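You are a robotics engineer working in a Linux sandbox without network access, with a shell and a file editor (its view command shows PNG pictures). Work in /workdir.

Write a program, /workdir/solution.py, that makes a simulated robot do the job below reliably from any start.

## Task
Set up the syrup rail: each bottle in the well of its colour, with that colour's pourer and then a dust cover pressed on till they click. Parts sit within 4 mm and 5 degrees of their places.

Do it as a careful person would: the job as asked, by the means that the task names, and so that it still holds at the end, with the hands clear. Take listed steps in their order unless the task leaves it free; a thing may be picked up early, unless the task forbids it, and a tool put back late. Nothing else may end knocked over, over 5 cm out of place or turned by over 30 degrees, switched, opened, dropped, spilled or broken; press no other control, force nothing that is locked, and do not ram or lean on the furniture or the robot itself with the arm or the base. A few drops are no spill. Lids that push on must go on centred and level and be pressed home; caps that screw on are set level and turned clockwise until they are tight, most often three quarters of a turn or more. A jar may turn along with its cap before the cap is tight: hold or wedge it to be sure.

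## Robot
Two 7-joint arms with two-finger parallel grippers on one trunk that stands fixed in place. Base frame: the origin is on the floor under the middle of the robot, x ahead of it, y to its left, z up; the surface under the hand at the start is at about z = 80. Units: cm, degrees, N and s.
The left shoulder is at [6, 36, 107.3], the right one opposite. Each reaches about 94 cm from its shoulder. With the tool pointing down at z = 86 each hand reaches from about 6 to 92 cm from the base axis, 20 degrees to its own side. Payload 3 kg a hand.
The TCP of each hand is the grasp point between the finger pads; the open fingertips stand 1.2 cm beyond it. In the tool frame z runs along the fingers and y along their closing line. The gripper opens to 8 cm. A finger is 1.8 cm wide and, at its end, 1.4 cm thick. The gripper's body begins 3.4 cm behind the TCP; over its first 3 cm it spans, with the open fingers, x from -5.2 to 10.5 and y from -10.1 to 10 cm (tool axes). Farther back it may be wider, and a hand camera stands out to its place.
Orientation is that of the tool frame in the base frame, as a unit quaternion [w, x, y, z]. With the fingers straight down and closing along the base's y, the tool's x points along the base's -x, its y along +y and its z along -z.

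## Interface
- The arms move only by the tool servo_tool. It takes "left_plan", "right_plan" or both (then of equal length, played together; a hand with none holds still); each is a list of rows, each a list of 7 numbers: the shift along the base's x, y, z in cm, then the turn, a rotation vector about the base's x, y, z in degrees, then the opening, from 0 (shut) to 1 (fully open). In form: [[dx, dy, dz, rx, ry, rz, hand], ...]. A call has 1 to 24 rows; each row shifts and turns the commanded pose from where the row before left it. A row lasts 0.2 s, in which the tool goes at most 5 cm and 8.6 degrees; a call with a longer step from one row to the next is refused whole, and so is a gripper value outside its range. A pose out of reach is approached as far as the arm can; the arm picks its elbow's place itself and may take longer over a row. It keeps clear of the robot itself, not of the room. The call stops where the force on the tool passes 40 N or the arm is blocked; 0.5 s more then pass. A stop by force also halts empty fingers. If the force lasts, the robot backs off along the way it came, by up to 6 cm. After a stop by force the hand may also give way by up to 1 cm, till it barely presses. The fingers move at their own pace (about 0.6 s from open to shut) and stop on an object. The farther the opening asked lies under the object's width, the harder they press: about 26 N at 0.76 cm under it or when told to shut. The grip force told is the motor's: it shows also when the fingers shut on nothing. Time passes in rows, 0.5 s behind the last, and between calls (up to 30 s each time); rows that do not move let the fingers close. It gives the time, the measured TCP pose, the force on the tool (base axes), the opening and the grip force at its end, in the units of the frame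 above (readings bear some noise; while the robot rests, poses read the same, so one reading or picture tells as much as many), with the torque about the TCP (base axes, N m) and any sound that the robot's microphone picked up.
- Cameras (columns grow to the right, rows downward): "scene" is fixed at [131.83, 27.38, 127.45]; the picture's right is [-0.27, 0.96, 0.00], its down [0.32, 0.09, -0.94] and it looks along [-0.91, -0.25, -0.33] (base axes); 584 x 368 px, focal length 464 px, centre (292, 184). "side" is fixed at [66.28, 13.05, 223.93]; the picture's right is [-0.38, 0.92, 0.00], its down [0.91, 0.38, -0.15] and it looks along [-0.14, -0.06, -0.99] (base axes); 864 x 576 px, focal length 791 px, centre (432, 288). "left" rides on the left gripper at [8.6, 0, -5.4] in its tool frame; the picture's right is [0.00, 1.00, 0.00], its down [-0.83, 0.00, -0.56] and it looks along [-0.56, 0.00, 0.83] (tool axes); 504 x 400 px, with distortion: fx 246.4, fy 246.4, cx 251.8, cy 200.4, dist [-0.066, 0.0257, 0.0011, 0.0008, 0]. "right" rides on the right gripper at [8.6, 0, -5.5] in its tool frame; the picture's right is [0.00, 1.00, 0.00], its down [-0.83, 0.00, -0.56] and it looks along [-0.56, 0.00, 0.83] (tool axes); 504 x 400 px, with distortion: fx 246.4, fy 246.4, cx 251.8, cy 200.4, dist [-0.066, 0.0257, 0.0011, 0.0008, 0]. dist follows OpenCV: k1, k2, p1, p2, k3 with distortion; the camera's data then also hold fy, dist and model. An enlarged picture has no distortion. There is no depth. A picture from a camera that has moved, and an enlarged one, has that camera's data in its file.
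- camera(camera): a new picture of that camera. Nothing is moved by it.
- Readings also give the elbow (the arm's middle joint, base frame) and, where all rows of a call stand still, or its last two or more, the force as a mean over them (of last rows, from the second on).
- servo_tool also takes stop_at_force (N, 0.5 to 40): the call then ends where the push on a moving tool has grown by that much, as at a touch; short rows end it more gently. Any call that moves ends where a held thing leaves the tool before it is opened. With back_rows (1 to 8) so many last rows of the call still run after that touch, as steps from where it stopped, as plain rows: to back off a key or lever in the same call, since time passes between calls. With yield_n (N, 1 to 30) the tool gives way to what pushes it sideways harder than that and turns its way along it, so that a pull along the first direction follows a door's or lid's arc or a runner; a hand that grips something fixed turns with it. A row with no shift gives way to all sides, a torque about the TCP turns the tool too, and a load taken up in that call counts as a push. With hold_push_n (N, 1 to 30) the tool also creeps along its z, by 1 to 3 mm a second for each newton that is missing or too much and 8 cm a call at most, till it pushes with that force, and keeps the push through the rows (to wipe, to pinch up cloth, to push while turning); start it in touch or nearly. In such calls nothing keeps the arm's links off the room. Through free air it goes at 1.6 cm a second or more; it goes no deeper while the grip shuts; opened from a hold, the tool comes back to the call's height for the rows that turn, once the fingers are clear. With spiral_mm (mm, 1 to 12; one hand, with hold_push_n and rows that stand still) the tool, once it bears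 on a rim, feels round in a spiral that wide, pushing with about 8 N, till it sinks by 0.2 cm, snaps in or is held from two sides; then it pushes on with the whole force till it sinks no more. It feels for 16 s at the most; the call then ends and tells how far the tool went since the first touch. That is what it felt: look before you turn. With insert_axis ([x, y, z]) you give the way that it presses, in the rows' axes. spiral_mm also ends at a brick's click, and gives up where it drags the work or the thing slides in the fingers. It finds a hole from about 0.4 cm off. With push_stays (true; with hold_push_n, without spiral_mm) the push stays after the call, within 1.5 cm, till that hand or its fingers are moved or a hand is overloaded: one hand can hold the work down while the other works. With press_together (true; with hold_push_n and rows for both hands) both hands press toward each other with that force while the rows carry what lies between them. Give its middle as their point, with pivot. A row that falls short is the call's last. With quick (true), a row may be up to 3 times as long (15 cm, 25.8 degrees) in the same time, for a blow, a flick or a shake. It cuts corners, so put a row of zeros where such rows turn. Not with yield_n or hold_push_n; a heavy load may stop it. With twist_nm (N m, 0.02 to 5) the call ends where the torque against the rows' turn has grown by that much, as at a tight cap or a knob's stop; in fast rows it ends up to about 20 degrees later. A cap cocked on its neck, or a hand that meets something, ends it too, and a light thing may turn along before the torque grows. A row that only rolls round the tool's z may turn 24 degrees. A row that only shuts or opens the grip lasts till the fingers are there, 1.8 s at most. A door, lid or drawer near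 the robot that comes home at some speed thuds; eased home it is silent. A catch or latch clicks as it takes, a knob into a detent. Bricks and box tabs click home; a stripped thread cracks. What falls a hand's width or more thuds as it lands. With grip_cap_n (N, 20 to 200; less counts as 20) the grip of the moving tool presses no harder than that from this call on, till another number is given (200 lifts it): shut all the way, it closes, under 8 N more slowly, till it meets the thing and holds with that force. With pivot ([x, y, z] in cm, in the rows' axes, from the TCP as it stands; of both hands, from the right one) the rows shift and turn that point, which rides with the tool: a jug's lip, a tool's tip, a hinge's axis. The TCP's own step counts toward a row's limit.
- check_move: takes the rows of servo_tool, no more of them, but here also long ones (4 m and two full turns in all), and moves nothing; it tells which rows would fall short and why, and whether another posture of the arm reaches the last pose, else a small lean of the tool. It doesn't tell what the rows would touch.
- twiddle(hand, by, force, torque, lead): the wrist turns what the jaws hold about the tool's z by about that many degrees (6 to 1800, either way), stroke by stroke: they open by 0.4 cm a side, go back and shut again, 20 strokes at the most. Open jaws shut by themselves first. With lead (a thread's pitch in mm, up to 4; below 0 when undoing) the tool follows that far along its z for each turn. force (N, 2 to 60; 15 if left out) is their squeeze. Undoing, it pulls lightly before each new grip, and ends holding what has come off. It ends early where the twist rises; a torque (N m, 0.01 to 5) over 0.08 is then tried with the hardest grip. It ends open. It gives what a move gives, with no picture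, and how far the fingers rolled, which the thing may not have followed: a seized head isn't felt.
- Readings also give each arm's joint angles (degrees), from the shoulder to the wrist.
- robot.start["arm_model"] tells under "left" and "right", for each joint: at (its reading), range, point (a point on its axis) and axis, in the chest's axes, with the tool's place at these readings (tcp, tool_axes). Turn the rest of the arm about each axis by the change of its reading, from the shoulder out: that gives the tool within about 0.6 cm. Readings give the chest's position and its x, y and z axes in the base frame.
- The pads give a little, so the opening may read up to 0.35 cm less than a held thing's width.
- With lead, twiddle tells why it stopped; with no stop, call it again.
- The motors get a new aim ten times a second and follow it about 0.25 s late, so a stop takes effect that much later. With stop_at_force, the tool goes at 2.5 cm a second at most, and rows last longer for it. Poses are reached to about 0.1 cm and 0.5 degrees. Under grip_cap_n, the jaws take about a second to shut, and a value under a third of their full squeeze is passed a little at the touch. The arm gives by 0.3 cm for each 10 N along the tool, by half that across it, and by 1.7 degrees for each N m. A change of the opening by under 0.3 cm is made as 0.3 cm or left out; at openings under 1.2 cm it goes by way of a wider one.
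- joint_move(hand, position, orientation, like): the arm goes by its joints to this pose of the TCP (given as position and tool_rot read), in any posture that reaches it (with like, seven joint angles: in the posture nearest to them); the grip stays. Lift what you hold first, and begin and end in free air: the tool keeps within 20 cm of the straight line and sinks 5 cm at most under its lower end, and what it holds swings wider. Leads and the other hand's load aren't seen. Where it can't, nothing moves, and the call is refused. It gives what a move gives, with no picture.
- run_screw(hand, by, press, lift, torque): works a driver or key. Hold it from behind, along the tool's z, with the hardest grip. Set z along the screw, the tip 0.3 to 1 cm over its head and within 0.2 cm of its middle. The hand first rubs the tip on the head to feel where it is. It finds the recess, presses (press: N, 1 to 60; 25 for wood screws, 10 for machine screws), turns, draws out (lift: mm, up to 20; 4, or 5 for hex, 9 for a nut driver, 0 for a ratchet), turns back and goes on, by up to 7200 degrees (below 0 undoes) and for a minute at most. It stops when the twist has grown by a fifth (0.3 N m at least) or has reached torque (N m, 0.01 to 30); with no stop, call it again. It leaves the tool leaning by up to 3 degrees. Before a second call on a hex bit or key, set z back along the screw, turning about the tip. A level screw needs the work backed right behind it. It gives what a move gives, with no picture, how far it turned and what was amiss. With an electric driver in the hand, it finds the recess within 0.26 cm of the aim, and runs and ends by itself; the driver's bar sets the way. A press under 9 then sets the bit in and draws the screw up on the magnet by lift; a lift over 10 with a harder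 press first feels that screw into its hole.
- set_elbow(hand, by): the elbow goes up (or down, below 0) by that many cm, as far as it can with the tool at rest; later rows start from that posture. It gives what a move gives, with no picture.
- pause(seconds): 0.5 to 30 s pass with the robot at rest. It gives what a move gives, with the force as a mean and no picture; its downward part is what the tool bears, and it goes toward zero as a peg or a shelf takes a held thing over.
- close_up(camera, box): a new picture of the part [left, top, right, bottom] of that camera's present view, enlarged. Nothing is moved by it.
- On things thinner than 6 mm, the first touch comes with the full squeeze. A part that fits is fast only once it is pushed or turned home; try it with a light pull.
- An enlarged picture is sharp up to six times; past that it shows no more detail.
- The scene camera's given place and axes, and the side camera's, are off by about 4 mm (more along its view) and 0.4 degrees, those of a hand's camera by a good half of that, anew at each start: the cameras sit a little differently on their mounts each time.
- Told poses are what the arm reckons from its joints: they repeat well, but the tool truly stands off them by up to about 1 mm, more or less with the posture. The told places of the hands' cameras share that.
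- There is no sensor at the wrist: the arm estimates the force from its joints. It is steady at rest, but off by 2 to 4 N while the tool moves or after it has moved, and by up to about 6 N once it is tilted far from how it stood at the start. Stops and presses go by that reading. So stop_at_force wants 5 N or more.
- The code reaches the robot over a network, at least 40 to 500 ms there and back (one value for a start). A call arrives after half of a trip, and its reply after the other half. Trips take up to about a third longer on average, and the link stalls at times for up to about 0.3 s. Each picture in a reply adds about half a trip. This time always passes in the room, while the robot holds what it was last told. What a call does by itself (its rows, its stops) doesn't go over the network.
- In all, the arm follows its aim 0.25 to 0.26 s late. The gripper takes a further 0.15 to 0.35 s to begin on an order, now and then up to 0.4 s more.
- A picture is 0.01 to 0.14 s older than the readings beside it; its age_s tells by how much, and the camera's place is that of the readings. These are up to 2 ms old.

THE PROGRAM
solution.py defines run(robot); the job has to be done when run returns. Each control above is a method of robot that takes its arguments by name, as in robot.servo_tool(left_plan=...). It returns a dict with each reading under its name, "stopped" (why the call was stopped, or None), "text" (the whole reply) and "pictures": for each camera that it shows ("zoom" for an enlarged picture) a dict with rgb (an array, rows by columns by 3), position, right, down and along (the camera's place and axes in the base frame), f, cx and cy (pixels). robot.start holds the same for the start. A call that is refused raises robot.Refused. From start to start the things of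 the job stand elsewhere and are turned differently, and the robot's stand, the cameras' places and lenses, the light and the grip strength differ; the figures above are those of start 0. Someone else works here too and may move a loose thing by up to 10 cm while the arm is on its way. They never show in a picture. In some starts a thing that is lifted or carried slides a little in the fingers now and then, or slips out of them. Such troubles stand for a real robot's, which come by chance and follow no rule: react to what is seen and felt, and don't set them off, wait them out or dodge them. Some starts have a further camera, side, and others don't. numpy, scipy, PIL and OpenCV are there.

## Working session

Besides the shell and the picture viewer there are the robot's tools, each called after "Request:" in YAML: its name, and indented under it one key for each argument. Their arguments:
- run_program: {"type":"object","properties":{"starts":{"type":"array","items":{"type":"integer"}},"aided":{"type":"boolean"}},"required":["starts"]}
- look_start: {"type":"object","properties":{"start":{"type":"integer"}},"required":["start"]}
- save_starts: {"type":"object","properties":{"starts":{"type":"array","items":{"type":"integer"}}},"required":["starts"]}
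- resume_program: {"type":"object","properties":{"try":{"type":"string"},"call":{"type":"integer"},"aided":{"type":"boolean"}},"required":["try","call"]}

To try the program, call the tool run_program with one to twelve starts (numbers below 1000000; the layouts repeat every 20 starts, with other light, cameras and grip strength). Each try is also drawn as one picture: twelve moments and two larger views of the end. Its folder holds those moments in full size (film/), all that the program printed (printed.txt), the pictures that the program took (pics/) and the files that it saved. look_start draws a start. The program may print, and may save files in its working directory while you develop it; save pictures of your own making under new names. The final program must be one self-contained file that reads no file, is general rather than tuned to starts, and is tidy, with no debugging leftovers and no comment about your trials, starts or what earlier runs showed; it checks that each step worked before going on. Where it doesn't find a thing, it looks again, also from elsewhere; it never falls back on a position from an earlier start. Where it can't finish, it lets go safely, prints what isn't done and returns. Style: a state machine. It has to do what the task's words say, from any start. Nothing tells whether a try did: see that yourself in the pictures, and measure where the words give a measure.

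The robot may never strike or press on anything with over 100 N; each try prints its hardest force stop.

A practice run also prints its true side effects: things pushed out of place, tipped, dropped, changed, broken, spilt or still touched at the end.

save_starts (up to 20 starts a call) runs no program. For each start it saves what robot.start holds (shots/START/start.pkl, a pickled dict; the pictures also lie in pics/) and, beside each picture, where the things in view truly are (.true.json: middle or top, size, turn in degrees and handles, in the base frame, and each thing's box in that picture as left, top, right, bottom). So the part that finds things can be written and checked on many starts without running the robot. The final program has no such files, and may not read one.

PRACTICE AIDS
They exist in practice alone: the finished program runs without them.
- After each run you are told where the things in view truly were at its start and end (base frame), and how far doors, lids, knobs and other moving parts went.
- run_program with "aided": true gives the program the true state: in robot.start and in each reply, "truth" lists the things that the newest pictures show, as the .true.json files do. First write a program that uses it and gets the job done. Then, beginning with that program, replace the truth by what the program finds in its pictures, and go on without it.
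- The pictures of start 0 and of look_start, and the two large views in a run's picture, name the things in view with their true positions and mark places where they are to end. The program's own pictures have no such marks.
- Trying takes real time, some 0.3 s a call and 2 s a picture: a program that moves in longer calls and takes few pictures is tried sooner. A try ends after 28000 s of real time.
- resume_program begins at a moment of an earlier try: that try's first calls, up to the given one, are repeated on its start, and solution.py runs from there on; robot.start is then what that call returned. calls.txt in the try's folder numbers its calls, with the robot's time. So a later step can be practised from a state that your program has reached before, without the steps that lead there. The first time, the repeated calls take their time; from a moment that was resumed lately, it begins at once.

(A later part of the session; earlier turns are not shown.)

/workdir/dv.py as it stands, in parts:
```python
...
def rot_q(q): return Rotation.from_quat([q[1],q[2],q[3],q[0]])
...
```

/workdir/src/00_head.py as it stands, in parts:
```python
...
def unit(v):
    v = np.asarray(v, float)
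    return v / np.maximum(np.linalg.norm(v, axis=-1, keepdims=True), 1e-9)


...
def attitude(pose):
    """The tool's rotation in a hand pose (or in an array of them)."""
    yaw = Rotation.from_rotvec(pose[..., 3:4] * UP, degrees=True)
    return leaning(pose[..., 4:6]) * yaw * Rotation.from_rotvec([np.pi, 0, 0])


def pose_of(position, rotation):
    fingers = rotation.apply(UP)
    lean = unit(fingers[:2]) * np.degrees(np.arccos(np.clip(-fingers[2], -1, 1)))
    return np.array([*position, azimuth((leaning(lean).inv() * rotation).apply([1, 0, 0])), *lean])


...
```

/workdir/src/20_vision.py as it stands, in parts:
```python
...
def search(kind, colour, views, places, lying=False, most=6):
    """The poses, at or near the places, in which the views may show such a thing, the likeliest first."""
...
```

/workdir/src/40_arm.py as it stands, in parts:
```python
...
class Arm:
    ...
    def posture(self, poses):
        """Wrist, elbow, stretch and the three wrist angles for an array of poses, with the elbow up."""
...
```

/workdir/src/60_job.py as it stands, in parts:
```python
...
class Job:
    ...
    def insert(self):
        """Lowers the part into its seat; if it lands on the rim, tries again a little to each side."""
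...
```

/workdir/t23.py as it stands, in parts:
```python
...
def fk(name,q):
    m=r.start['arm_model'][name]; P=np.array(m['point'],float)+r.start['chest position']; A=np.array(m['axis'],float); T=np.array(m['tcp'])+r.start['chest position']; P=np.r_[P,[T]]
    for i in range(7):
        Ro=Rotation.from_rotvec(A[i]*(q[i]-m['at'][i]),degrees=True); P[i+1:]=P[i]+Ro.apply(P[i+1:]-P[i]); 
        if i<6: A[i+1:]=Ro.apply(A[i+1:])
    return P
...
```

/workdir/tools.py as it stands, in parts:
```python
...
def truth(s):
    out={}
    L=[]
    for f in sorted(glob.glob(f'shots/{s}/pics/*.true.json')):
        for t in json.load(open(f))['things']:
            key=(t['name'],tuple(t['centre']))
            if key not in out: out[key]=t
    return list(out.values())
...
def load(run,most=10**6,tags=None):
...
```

```bash
cd /workdir && cat dev_wrap.py t8.py t22.py t23.py inj2.py ev2.py rep.py; ls runs | tail -50
```

```text
# ======== dev only
_pr=print
import re, pickle as _pk, time as _tm, traceback as _tb
def _f(x):
    if isinstance(x,Thing): return '%s@%s%s s%.2f%s'%(x,np.round(x.foot,2).tolist(),'' if x.upright else ' ax%s'%np.round(x.axis,2).tolist(),x.score,'' if x.bend is None else ' b%d'%x.bend)
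    if isinstance(x,(np.ndarray,float)): return str(np.round(x,2).tolist())
    if isinstance(x,list): return '['+', '.join(map(_f,x))+']'
    return str(x)
class Recorder:
    def __init__(s,robot):
        s._r=robot; s.start=robot.start; s.Refused=robot.Refused; s.tag=''; s.n=0; s.truth=robot.start.get('truth'); s.t=0; s.job=None
        s.L=open('log.txt','w'); s.D=open('data.pkl','wb'); s.J=open('joints.txt','w')
    def log(s,*a): print('%6.1f #%d'%(s.t,s.n),*map(_f,a),file=s.L,flush=True)
    def __getattr__(s,name):
        f=getattr(s._r,name)
        def call(**k):
            s.n+=1; rep=f(**k); s.t=rep.get('t',s.t)
            if rep.get('pictures'):
                s.truth=rep.get('truth',s.truth)
                for key,p in rep['pictures'].items():
                    p=dict(p); p['png']=cv2.imencode('.jpg',p.pop('rgb'),[cv2.IMWRITE_JPEG_QUALITY,97,cv2.IMWRITE_JPEG_SAMPLING_FACTOR,cv2.IMWRITE_JPEG_SAMPLING_FACTOR_444])[1]
                    h=k.get('camera'); a=[a for a in s.job.arms if a.name==h][0]; q=a.rotation.as_quat()
                    _pk.dump(dict(tag=s.tag,n=s.n,h=h,key=key,p=p,truth=rep.get('truth'),pos=a.pose[:3],rot=[q[3],*q[:3]],gap=a.gap,mount=a.mount,load=a.load and (a.load.kind.name,a.load.colour,a.load.foot,a.load.axis)),s.D); s.D.flush()
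            sh=[v for k_,v in rep.items() if 'reach' in k_]
            if sh or rep.get('heard') or rep.get('stopped'):
                h=k.get('hand') or ('left' if 'left_plan' in k else 'right')
                s.log('     !',re.sub(r'stopped in row|hand|force on the tool|the ','',rep.get('stopped') or '')[:(200 if 'blocked' in str(rep.get('stopped')) else 42)],rep.get('heard',''),str(sh or '')[:160],'z',rep[h+'_position'][2],'F',rep[h+'_ft_force'][2],'gap',rep[h+'_finger_gap'],rep[h+'_joint angles'] if sh else '')
            if name=='joint_move': s.log('     joint_move',rep[k['hand']+'_joint angles'])
            if name=='set_elbow':
                a=[a for a in s.job.arms if a.name==k['hand']][0]; h=a.name
                print(s.n,'ELBOW',h,'by %.1f got %.1f moved %.2f'%(k['by'],rep[h+'_elbow'][2]-a.elbow[2],np.linalg.norm(rep[h+'_position']-a.pose[:3])),rep[h+'_joint angles'],s.t,sep=';',file=s.J,flush=True)
            for h in('left','right'):
                if h+'_plan' in k: print(s.n,s.tag,h,rep[h+'_position'],rep[h+'_tool_rot'],rep[h+'_joint angles'],rep[h+'_finger_gap'],sep=';',file=s.J,flush=True)
            return rep
        return call
def _err(r,t):
    L=[x for x in (r.truth or []) if ('syrup bottle' if t.kind is BOTTLE else t.kind.name) in x['name']]
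    if not L: return ''
    m=t.at(t.kind.height/2); x=min(L,key=lambda x:np.linalg.norm(x['centre']-m)); return 'err%s tilt%s %s'%(np.round(m-x['centre'],2).tolist(),x['tilt'],x['name'].split()[0])
def run(robot):
    r=Recorder(robot); job=r.job=Job(r); G=globals()
    def spy(name,show):
        f=G[name]
        def g(*a,**k):
            out=f(*a,**k); show(out,*a); return out
        G[name]=g
    spy('from_above',lambda o,t,*a:r.log('     above',o,'d',o.foot-t.foot,_err(r,o)))
    spy('calibrate',lambda o,*a:r.log('     mount',o))
    ch=job.check_hold
    def check(view):
        h=job.arm.held(); R=job.arm.rotation.as_matrix(); L=[x for x in (r.truth or []) if ('syrup bottle' if h.kind is BOTTLE else h.kind.name) in x['name']]; m=h.at(h.kind.height/2)
        x=min(L,key=lambda x:np.linalg.norm(x['centre']-m),default=None); p0=job.arm.load_pitch
        r.log('     hold gap',job.arm.gap,*(['true off',(x['centre']-m)@R,'tilt',x['tilt'],'/ %.0f'%np.degrees(np.arccos(min(1,h.axis[2])))] if x else []))
        ch(view)
        if job.arm.load_pitch!=p0: r.log('     corrected pitch by %.1f'%(job.arm.load_pitch-p0))
    job.check_hold=check
    cp=job.check_place
    def checkp(part,view):
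        f=refine(part,[view],(0.3,0.3,0)); r.log('     hover s%.2f'%f.score,f.foot-part.foot); return cp(part,view)
    job.check_place=checkp
    ss=job.shows_in_seat
    def seat(part):
        f=G['refine']; got=[]
        def g(*a,**k):
            o=f(*a,**k); got.append(o.score); return o
        G['refine']=g
        try: v=ss(part)
        finally: G['refine']=f
        r.log('     seat',str(part),v,'%.2f'%max(got)); return v
    job.shows_in_seat=seat
    for st in State:
        if st is State.END: continue
        def mk(st,f):
            def g():
                r.tag=st.name; t0=_tm.process_time()
                try: nx=f()
                except Exception as e:
                    r.log(st.name,'RAISED',repr(e))
                    if not isinstance(e,Trouble): r.log(_tb.format_exc())
                    raise
                x=[]
                if st is State.TAKE_STOCK: x=['\n   '+_f(t) for t in job.loose]
                if st is State.LOCATE and nx is State.PICK: p=job.plan; x=[job.part,_err(r,job.part),p.arm.name,'cost %.1f pitch %d yaws %d %d'%(p.cost,np.hypot(*p.place[4:]),p.pick[3],p.place[3]),'' if job.to_seat else 'to spot %s'%p.place[:2]]
                if st is State.PICK: x=[job.arm.gap,'z',job.arm.pose[2]]
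                if st is State.CHOOSE: x=[job.colour,job.part]
                if x or nx.name in('SURVEY','END'): r.log(st.name,'>',nx.name,*x,'cpu%.0f'%(_tm.process_time()-t0))
                return nx
            return g
        setattr(job,st.value,mk(st,getattr(job,st.value)))
    if 'dev_setup' in G: G['dev_setup'](r,job)
    G['print']=lambda *a,**k: _pr(*a,**k) if 'file' in k else r.log('PRINT',*a)
    job.run()
from dv import *
class R: pass
for s in range(int(sys.argv[1]),int(sys.argv[2])):
    r=R(); r.start=start(s); J=Job(r); T=true_things(truth(s)); t0=time.time()
    for a in J.arms: a.gap=0
    J.stacks={t.colour:[t] for t in T if t.kind is WELL}; J.loose=[t for t in T if t.kind is not WELL]
    P=[t for t in J.loose if t.kind is POURER]; n=np.cross(unit(P[0].foot-P[1].foot),UP); n*=-np.sign(n[0])
    for t in P: t.bend=azimuth(n)
    J.use=lambda a:None; out=''
    if len(J.loose)<12: print(s,'missing'); continue
    J.ground=R(); J.ground.free_spots=lambda *a:np.zeros((0,3))
    for k in range(12):
        J.choose(); p=J.plan
        if p is None: out+=' NONE'
        else:
            st,tw,be=[x for x in p.arm.posture(np.array([p.pick,p.place]))[2:5]]
            out+=' %s%d:%.0f'%(p.arm.name[0],np.hypot(*p.place[4:]),p.cost)+('(s%d/%d t%d b%d c%.1f/%.1f)'%(*st,tw[0],be[0],p.arm.clearance(p.pick[None],J.balls(J.part),J.part.grip[1]+J.part.kind.opening)[0],p.arm.clearance(p.place[None],J.balls(J.part,*J.stack),J.part.grip[1]+J.part.kind.opening)[0]) if k in(4,8) else '')
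        J.loose.remove(J.part); J.stack.append(J.seated(J.part.kind))
    print(s,out,'%.0fs'%(time.time()-t0))
# share of lying poses that the planner can take up
from dv import *
class R: pass
rng=np.random.default_rng(0); kind={k.name:k for k in STACK}[sys.argv[1]]; N=int(sys.argv[2])
if len(sys.argv)>3: exec(open(sys.argv[3]).read())
spots=np.array([[x,y,80.] for x in(48,) for y in(-6,2,10,18)]); res=[]
for i in range(N):
    s=int(rng.choice([0,1,2,3,4,5,6,7,8,9])); r=R(); r.start=start(s); J=Job(r); T=true_things(truth(s))
    for a in J.arms: a.gap=0
    J.stacks={t.colour:[t] for t in T if t.kind is WELL}; miss=COLOURS[rng.integers(4)]
    for c in COLOURS:
        J.colour=c
        for k in STACK[1:STACK.index(kind) if c==miss else 4]: J.stack.append(J.seated(k))
    J.fixtures=rack_under(T); B=J.balls(); src=np.mean([t.foot for t in T if t.kind is kind],0); w=J.stacks[miss][0].foot
    while True:
        p=src+rng.random()**.8*(w-src)+rng.normal(0,6,3); az=rng.uniform(0,360); ax=heading(az)
        t=Thing(kind,miss,at_height(p,80+kind.radius)-ax*kind.height/2,ax); b=t.balls
        if (cdist(b[:,:3],B[:,:3])-b[:,3:]-B[:,3]).min()>-.3 and p[0]>43: break
    pl=best_plan(J.arms,t,spots,B,B); res.append(pl is not None)
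    if not pl: res[-1]=extra(J,t,B,spots,s)
print(kind.name,np.mean(res))
from dv import *
class R: pass
r=R(); r.start=start(9); J=Job(r)
def fk(name,q):
    m=r.start['arm_model'][name]; P=np.array(m['point'],float)+r.start['chest position']; A=np.array(m['axis'],float); T=np.array(m['tcp'])+r.start['chest position']; P=np.r_[P,[T]]
    for i in range(7):
        Ro=Rotation.from_rotvec(A[i]*(q[i]-m['at'][i]),degrees=True); P[i+1:]=P[i]+Ro.apply(P[i+1:]-P[i]); 
        if i<6: A[i+1:]=Ro.apply(A[i+1:])
    return P
if __name__=='__main__':
  for l in open('runs/019_start9/joints.txt'):
    x=l.strip().split(';')
    if x[0] in('647','712'):
        a=J.arms[1]; p=pose_of(eval(x[3]),rot_q(eval(x[4]))); P=fk('right',eval(x[5])); w,e=a.posture(p[None])[:2]
        print(np.round(p,1),'\n true elbow',np.round(P[3],1),'wrist',np.round(P[5],1),np.round(P[6],1),'\n model',np.round(e[0],1),np.round(w[0],1))
  # all logged moves: error of the model's wrist and of the middle of its forearm
  E=[]
  for f in glob.glob('runs/01[89]_*/joints.txt'):
    for l in open(f):
        x=l.strip().split(';')
        if x[1] in('PICK','INSERT','PUT_DOWN','SHOVE','LOCATE'):
            a=J.arms[x[2]=='right']; p=pose_of(eval(x[3]),rot_q(eval(x[4]))); P=fk(a.name,eval(x[5])); w,e=a.posture(p[None])[:2]
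            E.append([np.linalg.norm(w[0]-P[5]),np.linalg.norm(.7*(w[0]-P[5])+.3*(e[0]-P[3])),np.hypot(*p[4:])])
  E=np.array(E); print(np.percentile(E[:,:2],[50,90,99,100],axis=0).round(1)); print(np.percentile(E[E[:,2]>35,:2],[50,90,99,100],axis=0).round(1))
def dev_setup(r,job):
    G=globals(); rng=np.random.default_rng(int(abs(r.start['left_position'][0]*100+r.start['right_position'][1]*1000))+SEED)
    plan={}
    for kind,hows in DROPS.items():
        for c,h in zip(rng.choice(4,len(hows),replace=False),hows): plan[kind,COLOURS[c]]=h
    r.log('PLAN',str(plan))
    def drop(how):
        arm=job.arm; part,arm.load=arm.load,None; arm.set_opening(arm.gap+2.5); r.log('INJECTED drop',str(part),how,arm.pose); raise Dropped('injected')
    carry=job.carry
    def carry2():
        arm=job.arm; key=arm.load.kind.name,job.colour; how=plan.get(key)
        if how in('near','open'):
            del plan[key]; W=job.wells; along=unit(W[0].foot-W[-1].foot); n=np.cross(UP,along); n*=-np.sign(n[0])
            d=8.5 if how=='near' else 14; mid=np.mean([w.foot for w in W],0)+along*rng.uniform(-8,4)+n*d; mid[0]=max(mid[0],48)
            way=along*rng.choice([-1,1]) if how=='near' else heading(rng.uniform(0,360))
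            goal=arm.holding(at_height(mid,TABLE+2.5),np.array([azimuth(-n)+180*arm.side]))[0]; goal[4:]+=30*way[:2]
            goal[2]+=next(z for z in np.arange(0,25,.5) if arm.clearance(shifted(goal,z*UP)[None],job.balls())[0]>.8)
            arm.rise(108); arm.travel(goal,job.balls(),112); drop(how)
        return carry()
    job.carry=carry2
    def hook(arm):
        f=arm.servo
        def servo(rows,**o):
            key=arm.load and (arm.load.kind.name,job.colour)
            if plan.get(key)=='seat' and r.tag=='INSERT' and o:
                del plan[key]; f(rows,**o); drop('seat')
            return f(rows,**o)
        arm.servo=servo
    for a in job.arms: hook(a)
    rw=G['right_way_round']; left=[FLIPS]
    def flip(c,v):
        o=rw(c,v)
        if left[0] and job.plan and not job.to_seat: left[0]-=1; r.log('INJECTED flip'); o=replace(o,foot=o.at(8.1),axis=-o.axis)
        return o
    G['right_way_round']=flip
import sys,re,glob
# one line of tokens for each run
for d in sorted(glob.glob('runs/%s_*'%sys.argv[1])):
    out=[]
    for l in open(d+'/log.txt'):
        m=re.search(r'#(\d+)',l)
        if not m: continue
        n=m.group(1)
        if 'INJECTED drop' in l: out.append('\n  #%s DROP '%n+' '.join(l.split('drop ')[1].split('[')[0].split()))
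        elif 'INJECTED flip' in l: out.append('flip')
        elif 'RAISED' in l and 'injected' not in l: out.append(('\n  ' if 'Dropped' in l else '')+'#%s '%n+re.sub(r".* (\w+) RAISED \w+\(.(.*).\)\n",r'\1:\2',l))
        elif 'LOCATE > SURVEY' in l: out.append('#%s miss'%n)
        elif 'CHOOSE > SURVEY' in l: out.append('#%s none'%n)
        elif 'SHOVE > ' in l: out.append('#%s shove'%n)
        elif 'INSPECT > SURVEY' in l: out.append('#%s INSPECT-fail'%n)
        elif ' seat ' in l and ('False' in l or float(l.split()[-1])<.55): out.append('seat '+' '.join(l.split()[-2:]))
        elif 'LOCATE > PICK' in l and ('to spot' in l or 'tilt0' not in l): out.append('#%s %s(%s %s %s)'%(n,'aside' if 'to spot' in l else 'pick',re.search(r' s[\d.]+',l).group(0).strip(),(re.search(r'tilt\d+',l) or ' ')[0],re.search(r'cost [\d.]+',l).group(0)))
        elif '40 N' in l or 'passed' in l or 'blocked' in l: out.append('#%s HARD'%n)
    print('==',d[5:],l.split('PRINT')[-1].strip(),'; '.join(out))
import sys,glob,re
# short report of a batch: rep.py 016
for d in sorted(glob.glob('runs/%s_*'%sys.argv[1])):
    L=open(d+'/log.txt').read().split('\n'); print('==',d[5:],L[-2][:90])
    ev=[]
    for l in L:
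        if 'RAISED' in l or 'corrected' in l or 'joint_move' in l or 'LOCATE > SURVEY' in l or 'thud' in l or 'to spot' in l or 'Traceback' in l: ev.append(re.sub(r' +',' ',l)[:150])
        elif 'true off' in l:
            v=eval(re.search(r'\[.*\]',l).group(0))
            if max(map(abs,v))>.35: ev.append(re.sub(r' +',' ',l))
    for e in ev[:int(sys.argv[2]) if len(sys.argv)>2 else 14]: print('  ',e)
    g=lambda p:[float(x) for x in re.findall(p,'\n'.join(L))]
    print('   hover min',min(g(r'hover s(-?[\d.]+)'),default=None),'above min',min(g(r'above .* s(-?[\d.]+) '),default=None),'seat',g(r'seat .* ([\d.]+)'),'events',len(ev))
009_start19
009_start8
009_start9
010_start0
011_start0
012_start21
012_start22
012_start23
012_start25
012_start26
012_start27
013_start0
013_start9
014_start0
014_start11
014_start13
014_start15
014_start17
014_start4
015_start0
015_start11
015_start13
015_start15
015_start17
015_start4
016_start0
016_start11
016_start15
016_start17
016_start4
017_start1
017_start2
017_start3
017_start5
017_start6
018_start10
018_start12
018_start13
018_start14
018_start16
018_start3
018_start7
018_start8
019_start1
019_start18
019_start19
019_start5
019_start6
019_start9
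020_start9
```

```bash
cd /workdir && cat dv.py | head -40; ls runs/019_start9 runs/019_start9/film; python t23.py; python - <<'E'
from PIL import Image
a=Image.open('/workdir/start0/pics/000_scene.png').convert('RGB'); b=Image.open('/workdir/start0/pics/000_side.png').convert('RGB')
W=Image.new('RGB',(1168+864,736)); W.paste(a.resize((1168,736)),(0,0)); W.paste(b,(1168,0)); W.save('/tmp/a.png')
E
```

```text
import glob,time,sys
from tools import load,montage,start,truth
for f in sorted(glob.glob('src/*.py')): exec(compile(open(f).read(),f,'exec'))
def rot_q(q): return Rotation.from_quat([q[1],q[2],q[3],q[0]])
CAMT=np.array([[0,1,0],[-0.829,0,-0.559],[-0.559,0,0.829]])
def tool_of(d):
    if d.get('pos') is not None: return np.array(d['pos']),rot_q(d['rot']).as_matrix()
    A=np.array([d['p'][k] for k in('right','down','along')],float)
    return None,A
def mkview(d,mount=np.zeros(6),wide=None,gap=None):
    hand=None
    if d['h'] in('left','right'):
        if d.get('pos') is not None: pos,R=np.array(d['pos']),rot_q(d['rot']).as_matrix()
        else:
            p=(wide or d)['p']; A=np.array([p[k] for k in('right','down','along')],float); R=A.T@CAMT; pos=p['position']-R@[8.6,0,-5.45]
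        hand=pos+corners_of(hand_boxes(gap or d.get('gap') or 8)[:4]+np.array([-.1,.1])[:,None])@R.T
    return View(d["p"],d.get("mount",mount) if not np.any(mount) else mount,() if hand is None else hand)
NAMES={'grenadine':'red','honey':'yellow','mint':'green','violet':'purple'}
def true_things(T):
    out=[]
    for t in T:
        n=t['name']; c=np.array(t['centre'])
        if n=='syrup rail':
            for k,col in zip((-1.5,-.5,.5,1.5),COLOURS): out.append(Thing(WELL,col,at_height(c+k*7.95*heading(t['yaw']),80.8)))
            continue
        if n.endswith('syrup bottle'): kind,col=BOTTLE,NAMES[n.split()[0]]
        elif n.endswith(' pourer'): kind,col=POURER,n.split()[0]
        elif 'dust cover' in n: kind,col=COVER,None
        else: continue
        th=Thing(kind,col,c-UP*kind.height/2); th.t=t; th.c=c; out.append(th)
    return out
def draw(view,things,colour=(255,0,255),im=None):
    im=view.picture['rgb'].copy() if im is None else im
    for t in things:
        for p in t.kind.pieces:
            P,c=outline(p,t.foot[None],t.axis[None],view.eye,8); q=view.project(P)[0]
            for i in np.nonzero(c[0])[0]+1: cv2.line(im,tuple((q[i]*16).astype(int).tolist()),tuple((q[i+1]*16).astype(int).tolist()),colour,1,cv2.LINE_AA,4)
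    return im
R9=[f'009_start{s}' for s in (8,9,10,14,15,16,18,19)]; R12=[f'012_start{s}' for s in (21,22,23,25,26,27)]
runs/019_start9:
calls.txt
data.pkl
film
film.png
joints.txt
log.txt
pics
printed.txt
solution.py

runs/019_start9/film:
00_0s.png
01_43s.png
02_109s.png
03_157s.png
04_221s.png
05_315s.png
06_497s.png
07_690s.png
08_900s.png
09_1053s.png
10_1231s.png
11_1398s.png
[ 75.6 -19.8  89.  -69.9  14.  -36.3] 
 true elbow [ 30.1 -22.2 124.5] wrist [ 64.1 -12.9 107.1] [ 73.3 -14.   96.9] 
 model [ 31.7 -26.1 124.9] [ 64.6 -13.4 107.6]
[ 75.7 -20.   82.2 -70.2  13.9 -37.6] 
 true elbow [ 32.8 -23.1 120.9] wrist [ 64.9 -13.1 100.6] [ 73.5 -14.   89.8] 
 model [ 33.7 -25.4 121. ] [ 65.2 -13.4 100.9]
[[ 0.7  1.3]
 [ 2.2  3.9]
 [ 3.7  6. ]
 [ 7.8 16.5]]
[[0.6 1.4]
 [1.3 2.8]
 [2.5 6.4]
 [4.6 7.8]]
```

View /tmp/a.png

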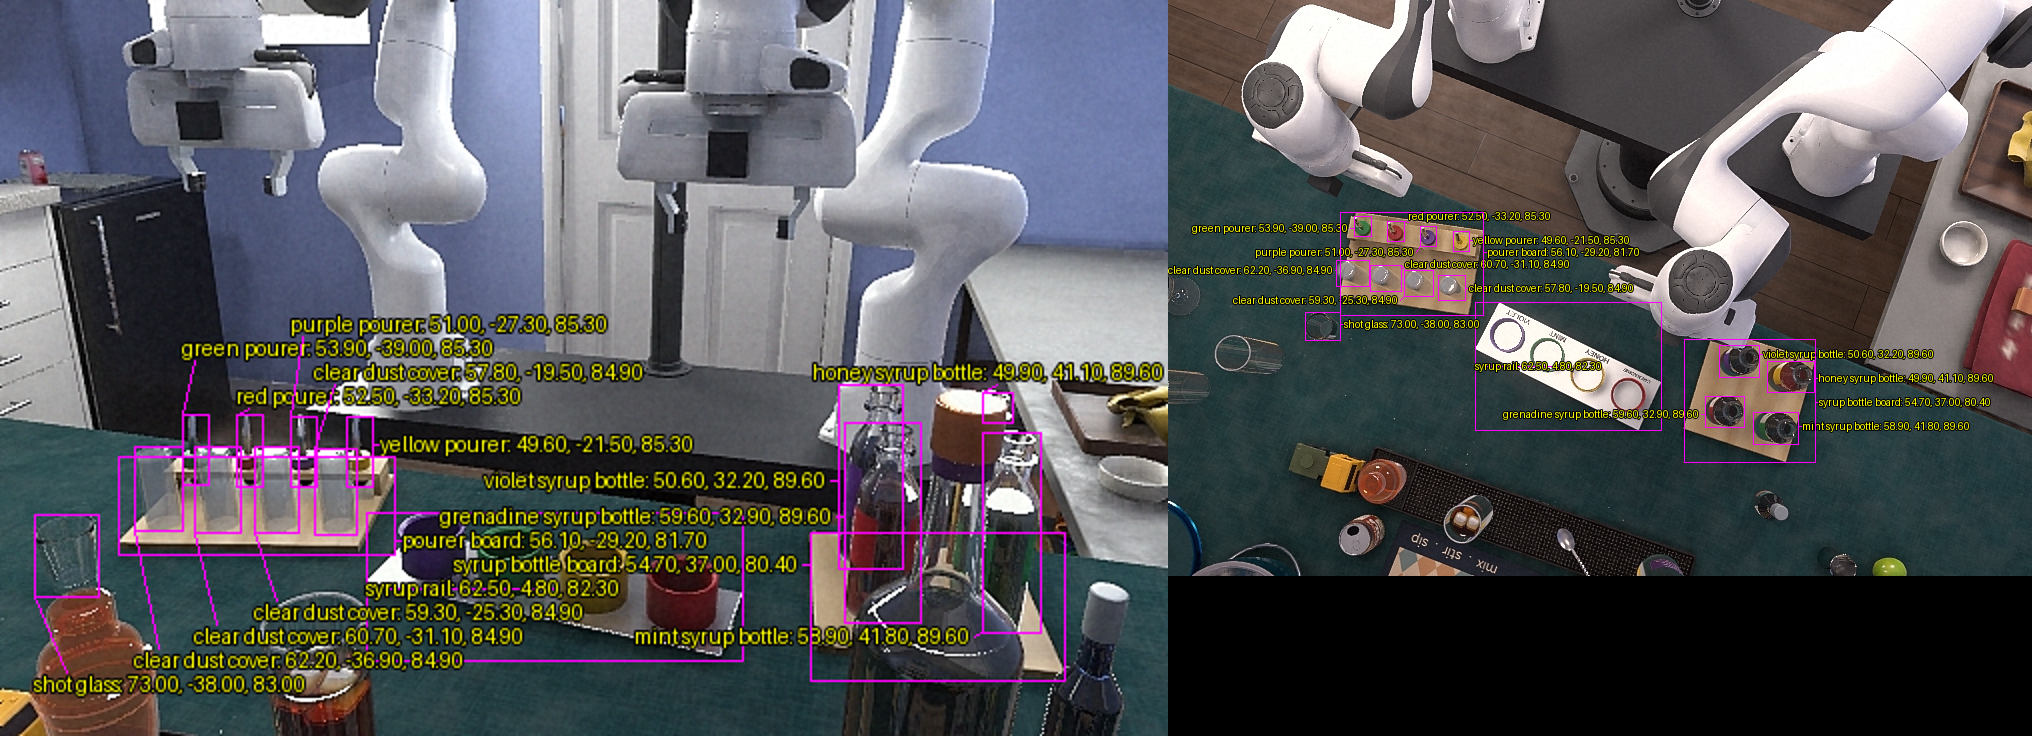

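```bash
cd /workdir && grep -n "leant\|blocked" runs/019_start9/log.txt | head -3 | cut -c1-330; cat > /tmp/t.py <<'E'
import sys; sys.path.insert(0,'/workdir')
from t23 import *
import re
ns=[re.search(r'#(\d+)',l).group(1) for l in open('runs/019_start9/log.txt') if 'leant' in l]
print(ns)
for l in open('runs/019_start9/joints.txt'):
    x=l.strip().split(';')
    if x[0] in ns[:4] or x[0]=='712':
        a=J.arms[1]; p=pose_of(eval(x[3]),rot_q(eval(x[4]))); P=fk('right',eval(x[5])); w,e=a.posture(p[None])[:2]
        n=unit(np.cross(P[5]-P[4] if np.linalg.norm(P[5]-P[4])>1 else P[5]-P[3],attitude(p).apply(UP))); nm=unit(np.cross(w[0]-e[0],attitude(p).apply(UP)))
        st=np.array([58.5,-3.4,103.3]); d=st-P[5]; f=unit(P[5]-P[3])
        print(x[0],np.round(p,1),'n',n.round(2),nm.round(2),'top rel wrist: along',(d@f).round(1),'side',(d@n).round(1),'perp',(d@np.cross(f,n)).round(1))
E
python /tmp/t.py
```

```text
224:1158.4 #647      ! stopped in row 13 (right hand): the arm was blocked (forearm   z 89.03 F -2.2 gap 3.38 
227:1162.9 #651      ! stopped in row 4 (right hand): the arm was blocked (forearm    z 89.34 F -1.8 gap 3.38 
230:1167.4 #655      ! stopped in row 4 (right hand): the arm was blocked (forearm    z 89.53 F -0.9 gap 3.38 
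[]
712 [ 75.7 -20.   82.2 -70.2  13.9 -37.6] n [-0.56  0.56 -0.61] [-0.59  0.54 -0.6 ] top rel wrist: along -4.1 side 7.4 perp 8.4
```

```bash
cd /workdir && sed -i "s/if 'leant' in l/if 'blocked' in l/" /tmp/t.py && python /tmp/t.py; sed -n 218,240p runs/019_start9/log.txt | cut -c1-200; tail -8 runs/019_start9/log.txt | cut -c1-200; sed -n '/^7[01][0-9]/p' runs/019_start9/calls.txt | cut -c1-100 | head -20
```

```text
['647', '651', '655', '659', '663', '667', '671', '675', '679', '683', '687', '691', '695', '699', '703', '707', '712']
647 [ 75.6 -19.8  89.  -69.9  14.  -36.3] n [-0.49  0.63 -0.61] [-0.54  0.59 -0.6 ] top rel wrist: along -0.9 side 10.9 perp 3.8
651 [ 75.4 -19.9  89.3 -70.4  13.3 -37.4] n [-0.49  0.62 -0.62] [-0.54  0.58 -0.61] top rel wrist: along -0.9 side 10.9 perp 3.5
655 [ 75.4 -19.8  89.5 -69.9  14.  -37.5] n [-0.49  0.61 -0.62] [-0.54  0.57 -0.61] top rel wrist: along -0.6 side 10.9 perp 3.6
659 [ 76.  -20.   89.  -70.8  14.2 -37.1] n [-0.49  0.61 -0.62] [-0.54  0.58 -0.61] top rel wrist: along -1.2 side 10.9 perp 4.1
712 [ 75.7 -20.   82.2 -70.2  13.9 -37.6] n [-0.56  0.56 -0.61] [-0.59  0.54 -0.6 ] top rel wrist: along -4.1 side 7.4 perp 8.4
1134.7 #632      ! stopped in row 11 (right hand): the force on the tool change   z 86.78 F -1.0 gap 3.42 
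1137.8 #634 CHOOSE > LOCATE purple cover@[75.57, -20.02, 80.9] s1.00 cpu0
1141.3 #640      above cover@[75.54, -20.06, 80.94] s0.99 d [-0.01, 0.02, 0.04] err[-0.06, -0.06, 0.99] tilt180 clear
1141.3 #640 LOCATE > PICK cover@[75.54, -20.06, 80.9] s0.99 err[-0.06, -0.06, 0.95] tilt180 clear right cost 4.3 pitch 40 yaws -90 -70 to spot [ 75.44503842 -19.84899431] cpu1
1146.3 #642      hover s0.72 [-0.03, -0.15, 0.0]
1151.3 #644 PICK > PUT_DOWN 3.38 z 86.62 cpu0
1158.4 #647      ! stopped in row 13 (right hand): the arm was blocked (forearm   z 89.03 F -2.2 gap 3.38 
1158.4 #647 PUT_DOWN RAISED Trouble('the right hand met something')
1158.4 #647 PRINT Trouble in state PUT_DOWN: the right hand met something
1162.9 #651      ! stopped in row 4 (right hand): the arm was blocked (forearm    z 89.34 F -1.8 gap 3.38 
1162.9 #651 PUT_DOWN RAISED Trouble('the right hand met something')
1162.9 #651 PRINT Trouble in state PUT_DOWN: the right hand met something
1167.4 #655      ! stopped in row 4 (right hand): the arm was blocked (forearm    z 89.53 F -0.9 gap 3.38 
1167.4 #655 PUT_DOWN RAISED Trouble('the right hand met something')
1167.4 #655 PRINT Trouble in state PUT_DOWN: the right hand met something
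1172.1 #659      ! stopped in row 4 (right hand): the arm was blocked (forearm    z 89.0 F -2.1 gap 3.38 
1172.1 #659 PUT_DOWN RAISED Trouble('the right hand met something')
1172.1 #659 PRINT Trouble in state PUT_DOWN: the right hand met something
1176.5 #663      ! stopped in row 4 (right hand): the arm was blocked; the comm   z 89.42 F -1.1 gap 3.38 
1176.5 #663 PUT_DOWN RAISED Trouble('the right hand met something')
1176.5 #663 PRINT Trouble in state PUT_DOWN: the right hand met something
1181.0 #667      ! stopped in row 4 (right hand): the arm was blocked; the comm   z 89.34 F -3.5 gap 3.38 
1181.0 #667 PUT_DOWN RAISED Trouble('the right hand met something')
1377.1 #787      ! stopped in row 7 (right hand): the force on the tool changed snap  z 102.61 F -1.1 gap 3.31 
1380.0 #789 CHOOSE > INSPECT purple cover@[72.38, -12.76, 80.0] s1.00 cpu0
1387.2 #793      seat cover True 0.91
1389.4 #796      seat cover True 0.93
1391.4 #799      seat cover True 0.89
1393.4 #802      seat cover True 1.00
1398.0 #803 FINISH > END cpu0
1398.0 #803 PRINT The syrup rail is set up.
700 1218.2 s servo_tool
701 1219.3 s servo_tool
702 1220.4 s servo_tool
703 1221.7 s servo_tool
704 1222.8 s servo_tool
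705 1223.8 s servo_tool
706 1224.9 s servo_tool
707 1226.2 s servo_tool
708 1227.2 s servo_tool
709 1228.3 s servo_tool
710 1229.3 s servo_tool
711 1230.8 s servo_tool
712 1234.0 s servo_tool
713 1235.9 s servo_tool
714 1237.0 s servo_tool
715 1238.2 s servo_tool
716 1240.9 s servo_tool
717 1241.0 s camera
718 1241.3 s close_up
719 1243.5 s servo_tool
```

```bash
cd /workdir && for s in 1 5 18 6 9 19; do echo == $s; grep -B4 "SHOVE >" runs/019_start$s/log.txt | grep -v "above\|hover\|seat" | cut -c1-190; done
```

```text
== 1
   purple pourer@[52.23, -24.21, 81.3] s0.47 
   green pourer@[55.29, 1.69, 82.65] ax[0.05, 1.0, 0.0] s0.41 cpu5
 618.2 #286 CHOOSE > LOCATE green green pourer@[55.29, 1.69, 82.65] ax[0.05, 1.0, 0.0] s0.41 cpu0
 651.2 #298      ! stopped in row 7 (left hand): the force on the tool changed    z 83.71 F 2.8 gap 0.0 
 658.7 #300 SHOVE > SURVEY cpu1
--
   green pourer@[51.92, 1.6, 81.35] ax[0.16, 0.99, 0.0] s0.61 cpu5
 698.3 #319 CHOOSE > LOCATE green green pourer@[51.92, 1.6, 81.35] ax[0.16, 0.99, 0.0] s0.61 cpu0
 722.3 #331      ! stopped in row 8 (left hand): the force on the tool changed    z 82.6 F 1.3 gap 0.0 
 726.0 #332      ! stopped in row 15 (left hand): the force on the tool passed    z 83.01 F 3.6 gap 0.0 
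 728.2 #333 SHOVE > SURVEY cpu2
== 5
   cover@[64.51, -27.79, 80.9] s0.62 
   cover@[64.13, -33.75, 80.9] s0.59 
   purple pourer@[57.74, -2.08, 81.35] ax[-0.03, 1.0, 0.0] s0.52 cpu4
 648.6 #347 CHOOSE > LOCATE purple purple pourer@[57.74, -2.08, 81.35] ax[-0.03, 1.0, 0.0] s0.52 cpu0
 683.5 #363 SHOVE > SURVEY cpu1
--
   cover@[64.46, -27.83, 80.9] s0.70 
   purple pourer@[57.7, -8.66, 81.35] ax[0.32, 0.95, 0.0] s0.58 cpu3
 714.6 #381 CHOOSE > LOCATE purple purple pourer@[57.7, -8.66, 81.35] ax[0.32, 0.95, 0.0] s0.58 cpu0
 747.4 #396      ! stopped in row 6 (left hand): the force on the tool changed    z 83.88 F -0.2 gap 0.0 
 754.3 #398 SHOVE > SURVEY cpu2
--
   cover@[64.4, -27.78, 80.9] s0.60 
   purple pourer@[55.29, -7.81, 81.35] ax[0.39, 0.92, 0.0] s0.56 cpu4
 789.4 #418 CHOOSE > LOCATE purple purple pourer@[55.29, -7.81, 81.35] ax[0.39, 0.92, 0.0] s0.56 cpu0
 813.6 #429      !   ['row 1'] z 118.4 F -1.1 gap 7.32 [-163.2, 57.4, 146.8, 139.9, -27.6, 92.3, -94.1]
 829.9 #435 SHOVE > SURVEY cpu2
== 18
   yellow pourer@[46.73, -2.57, 81.35] ax[0.98, 0.21, 0.0] s0.68 
   green pourer@[53.78, -39.71, 81.3] s0.45 
   purple pourer@[54.11, -27.74, 81.3] s0.45 cpu6
 509.0 #229 CHOOSE > LOCATE yellow yellow pourer@[46.73, -2.57, 81.35] ax[0.98, 0.21, 0.0] s0.68 cpu0
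 542.2 #242 SHOVE > SURVEY cpu2
--
   green pourer@[53.69, -39.7, 81.3] s0.53 
   yellow pourer@[46.0, 3.17, 81.35] ax[1.0, -0.03, 0.0] s0.68 
   purple pourer@[54.03, -27.75, 81.3] s0.50 cpu6
 589.5 #261 CHOOSE > LOCATE yellow yellow pourer@[46.0, 3.17, 81.35] ax[1.0, -0.03, 0.0] s0.68 cpu0
 624.3 #275 SHOVE > SURVEY cpu1
--
   yellow pourer@[45.67, 8.82, 81.35] ax[1.0, 0.04, 0.0] s0.71 
   purple pourer@[54.15, -27.69, 81.3] s0.45 
   green pourer@[53.75, -39.66, 81.3] s0.44 cpu6
 655.1 #292 CHOOSE > LOCATE yellow yellow pourer@[45.67, 8.82, 81.35] ax[1.0, 0.04, 0.0] s0.71 cpu0
 693.6 #305 SHOVE > SURVEY cpu2
--
1142.5 #523      hold gap 3.43 true off [-0.05, -0.02, 0.04] tilt 15 / 15
1159.7 #531      !  snap  z 101.64 F 26.3 gap 3.43 
1169.2 #535 CHOOSE > LOCATE yellow yellow pourer@[44.88, 14.28, 81.35] ax[1.0, 0.01, 0.0] s0.55 cpu0
1208.6 #551 SHOVE > SURVEY cpu1
== 6
   green pourer@[50.78, -36.72, 81.3] s0.55 
   purple pourer@[53.32, -25.1, 81.3] s0.50 
   yellow pourer@[51.23, 3.08, 81.35] ax[0.28, 0.96, 0.0] s0.63 cpu6
 403.5 #194 CHOOSE > LOCATE yellow yellow pourer@[51.23, 3.08, 81.35] ax[0.28, 0.96, 0.0] s0.63 cpu0
 438.5 #208 SHOVE > SURVEY cpu4
== 9
 881.3 #485      ! stopped in row 14 (right hand): the force on the tool change   z 102.76 F 0.8 gap 3.35 
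 883.6 #486      ! stopped in row 7 (right hand): the force on the tool changed snap  z 102.52 F -2.4 gap 3.31 
 891.2 #489 CHOOSE > LOCATE purple cover@[44.89, 0.24, 81.7] ax[0.91, -0.42, 0.0] s0.96 cpu0
 925.5 #505 SHOVE > SURVEY cpu1
--
1226.2 #707 PUT_DOWN RAISED Trouble('the right hand met something')
1226.2 #707 PRINT Trouble in state PUT_DOWN: the right hand met something
1234.0 #712      ! stopped in row 13 (right hand): the arm was blocked (forearm   z 82.16 F -1.9 gap 3.38 
1237.0 #714 CHOOSE > LOCATE purple cover@[77.67, -25.38, 81.96] ax[-0.34, 0.94, 0.0] s0.99 cpu0
1262.8 #726 SHOVE > SURVEY cpu4
== 19
   green pourer@[50.4, -36.5, 81.3] s0.53 
   yellow pourer@[51.48, -18.56, 81.3] s0.51 
   red pourer@[54.06, 2.13, 81.35] ax[0.3, -0.95, 0.0] s0.62 cpu7
 415.2 #198 CHOOSE > LOCATE red red pourer@[54.06, 2.13, 81.35] ax[0.3, -0.95, 0.0] s0.62 cpu0
 441.2 #210 SHOVE > SURVEY cpu3
--
1057.5 #555      ! stopped in row 14 (right hand): the force on the tool change   z 102.65 F 0.3 gap 3.32 
1059.8 #556      ! stopped in row 7 (right hand): the force on the tool changed snap  z 102.56 F -0.7 gap 3.32 
1062.8 #558 CHOOSE > LOCATE purple cover@[54.43, -6.46, 81.7] ax[0.87, 0.49, 0.0] s0.95 cpu0
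1106.8 #575 SHOVE > SURVEY cpu4
```

```bash
cd /workdir && grep -E "^(297|298|299|330|331|332|333);" runs/019_start1/joints.txt; grep -E "^(395|396|397);" runs/019_start5/joints.txt;  grep -A8 "#333 SHOVE" runs/019_start1/log.txt | grep pourer | cut -c1-120; python - <<'E'
from dv import *
for t in truth(1):
    if t['name'] in('syrup rail',): print(t)
D=load('019_start1',tags=['LOCATE']); D=[d for d in D if 319<=d['n']<=330]; print([(d['n'],d['key']) for d in D])
for t in D[-1]['truth'] or []:
    if 'green pourer' in t['name']: print(t)
import cv2
ims=[cv2.resize(d['p']['rgb'],(504,400)) for d in D[:4]]
cv2.imwrite('/tmp/a.png',np.hstack(ims)[...,::-1])
E
```

```text
297;SHOVE;left;[56.69, 3.92, 85.84];[-0.09, 0.907, 0.245, 0.332];[10.5, 29.6, 30.2, 119.2, -80.1, 51.2, -50.8];0.0
298;SHOVE;left;[56.77, 3.93, 83.71];[-0.089, 0.907, 0.244, 0.332];[11.6, 32.3, 28.9, 118.2, -82.5, 51.0, -48.7];0.0
299;SHOVE;left;[46.58, 5.0, 83.76];[-0.087, 0.908, 0.244, 0.33];[13.4, 22.6, 32.2, 133.5, -80.9, 50.2, -39.3];0.0
330;SHOVE;left;[54.71, 3.64, 85.84];[-0.12, 0.883, 0.32, 0.322];[20.2, 28.2, 23.1, 118.3, -69.5, 55.2, -47.3];0.0
331;SHOVE;left;[54.86, 3.65, 82.6];[-0.117, 0.883, 0.322, 0.322];[21.2, 32.3, 21.5, 117.0, -72.7, 53.8, -43.7];0.0
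332;SHOVE;left;[49.0, 4.52, 83.01];[-0.115, 0.883, 0.32, 0.323];[22.3, 26.1, 23.3, 126.6, -72.3, 53.1, -38.5];0.0
333;SHOVE;left;[48.99, 4.63, 107.9];[-0.115, 0.883, 0.321, 0.321];[18.8, -3.6, 28.2, 125.7, -43.8, 63.0, -70.5];0.0
395;SHOVE;left;[60.06, -6.57, 85.81];[0.17, -0.086, 0.981, 0.013];[-114.9, -39.0, 153.1, 105.3, 1.4, 27.2, 54.1];0.0
396;SHOVE;left;[60.14, -6.68, 83.88];[0.17, -0.086, 0.981, 0.013];[-110.9, -43.1, 149.0, 104.4, 9.5, 26.0, 49.3];0.0
397;SHOVE;left;[50.64, -3.24, 83.92];[0.172, -0.085, 0.981, 0.017];[-97.2, -33.0, 142.0, 125.6, 6.9, 17.6, 54.9];0.0
   purple pourer@[52.19, -24.25, 81.3] s0.45 
   green pourer@[46.16, 2.58, 81.35] ax[0.21, 0.98, 0.0] s0.58 cpu5
 766.1 #351 CHOOSE > LOCATE green green pourer@[46.16, 2.58, 81.35] ax[0.21, 0.98, 0.0] s0.58 cpu0
{'name': 'syrup rail', 'centre': [62.0, 6.5, 82.3], 'size': [33.0, 9.6, 4.6], 'yaw': -77.0, 'tilt': 0, 'foot_top_z': [80.0, 84.6], 'box': [29, -2, 326, 135]}
[(321, 'left'), (322, 'zoom'), (326, 'left'), (327, 'zoom')]
{'name': 'green pourer', 'centre': [52.6, 5.7, 81.3], 'size': [2.7, 2.7, 7.9], 'yaw': 170.0, 'tilt': 92, 'foot_top_z': [79.6, 82.9]}
```

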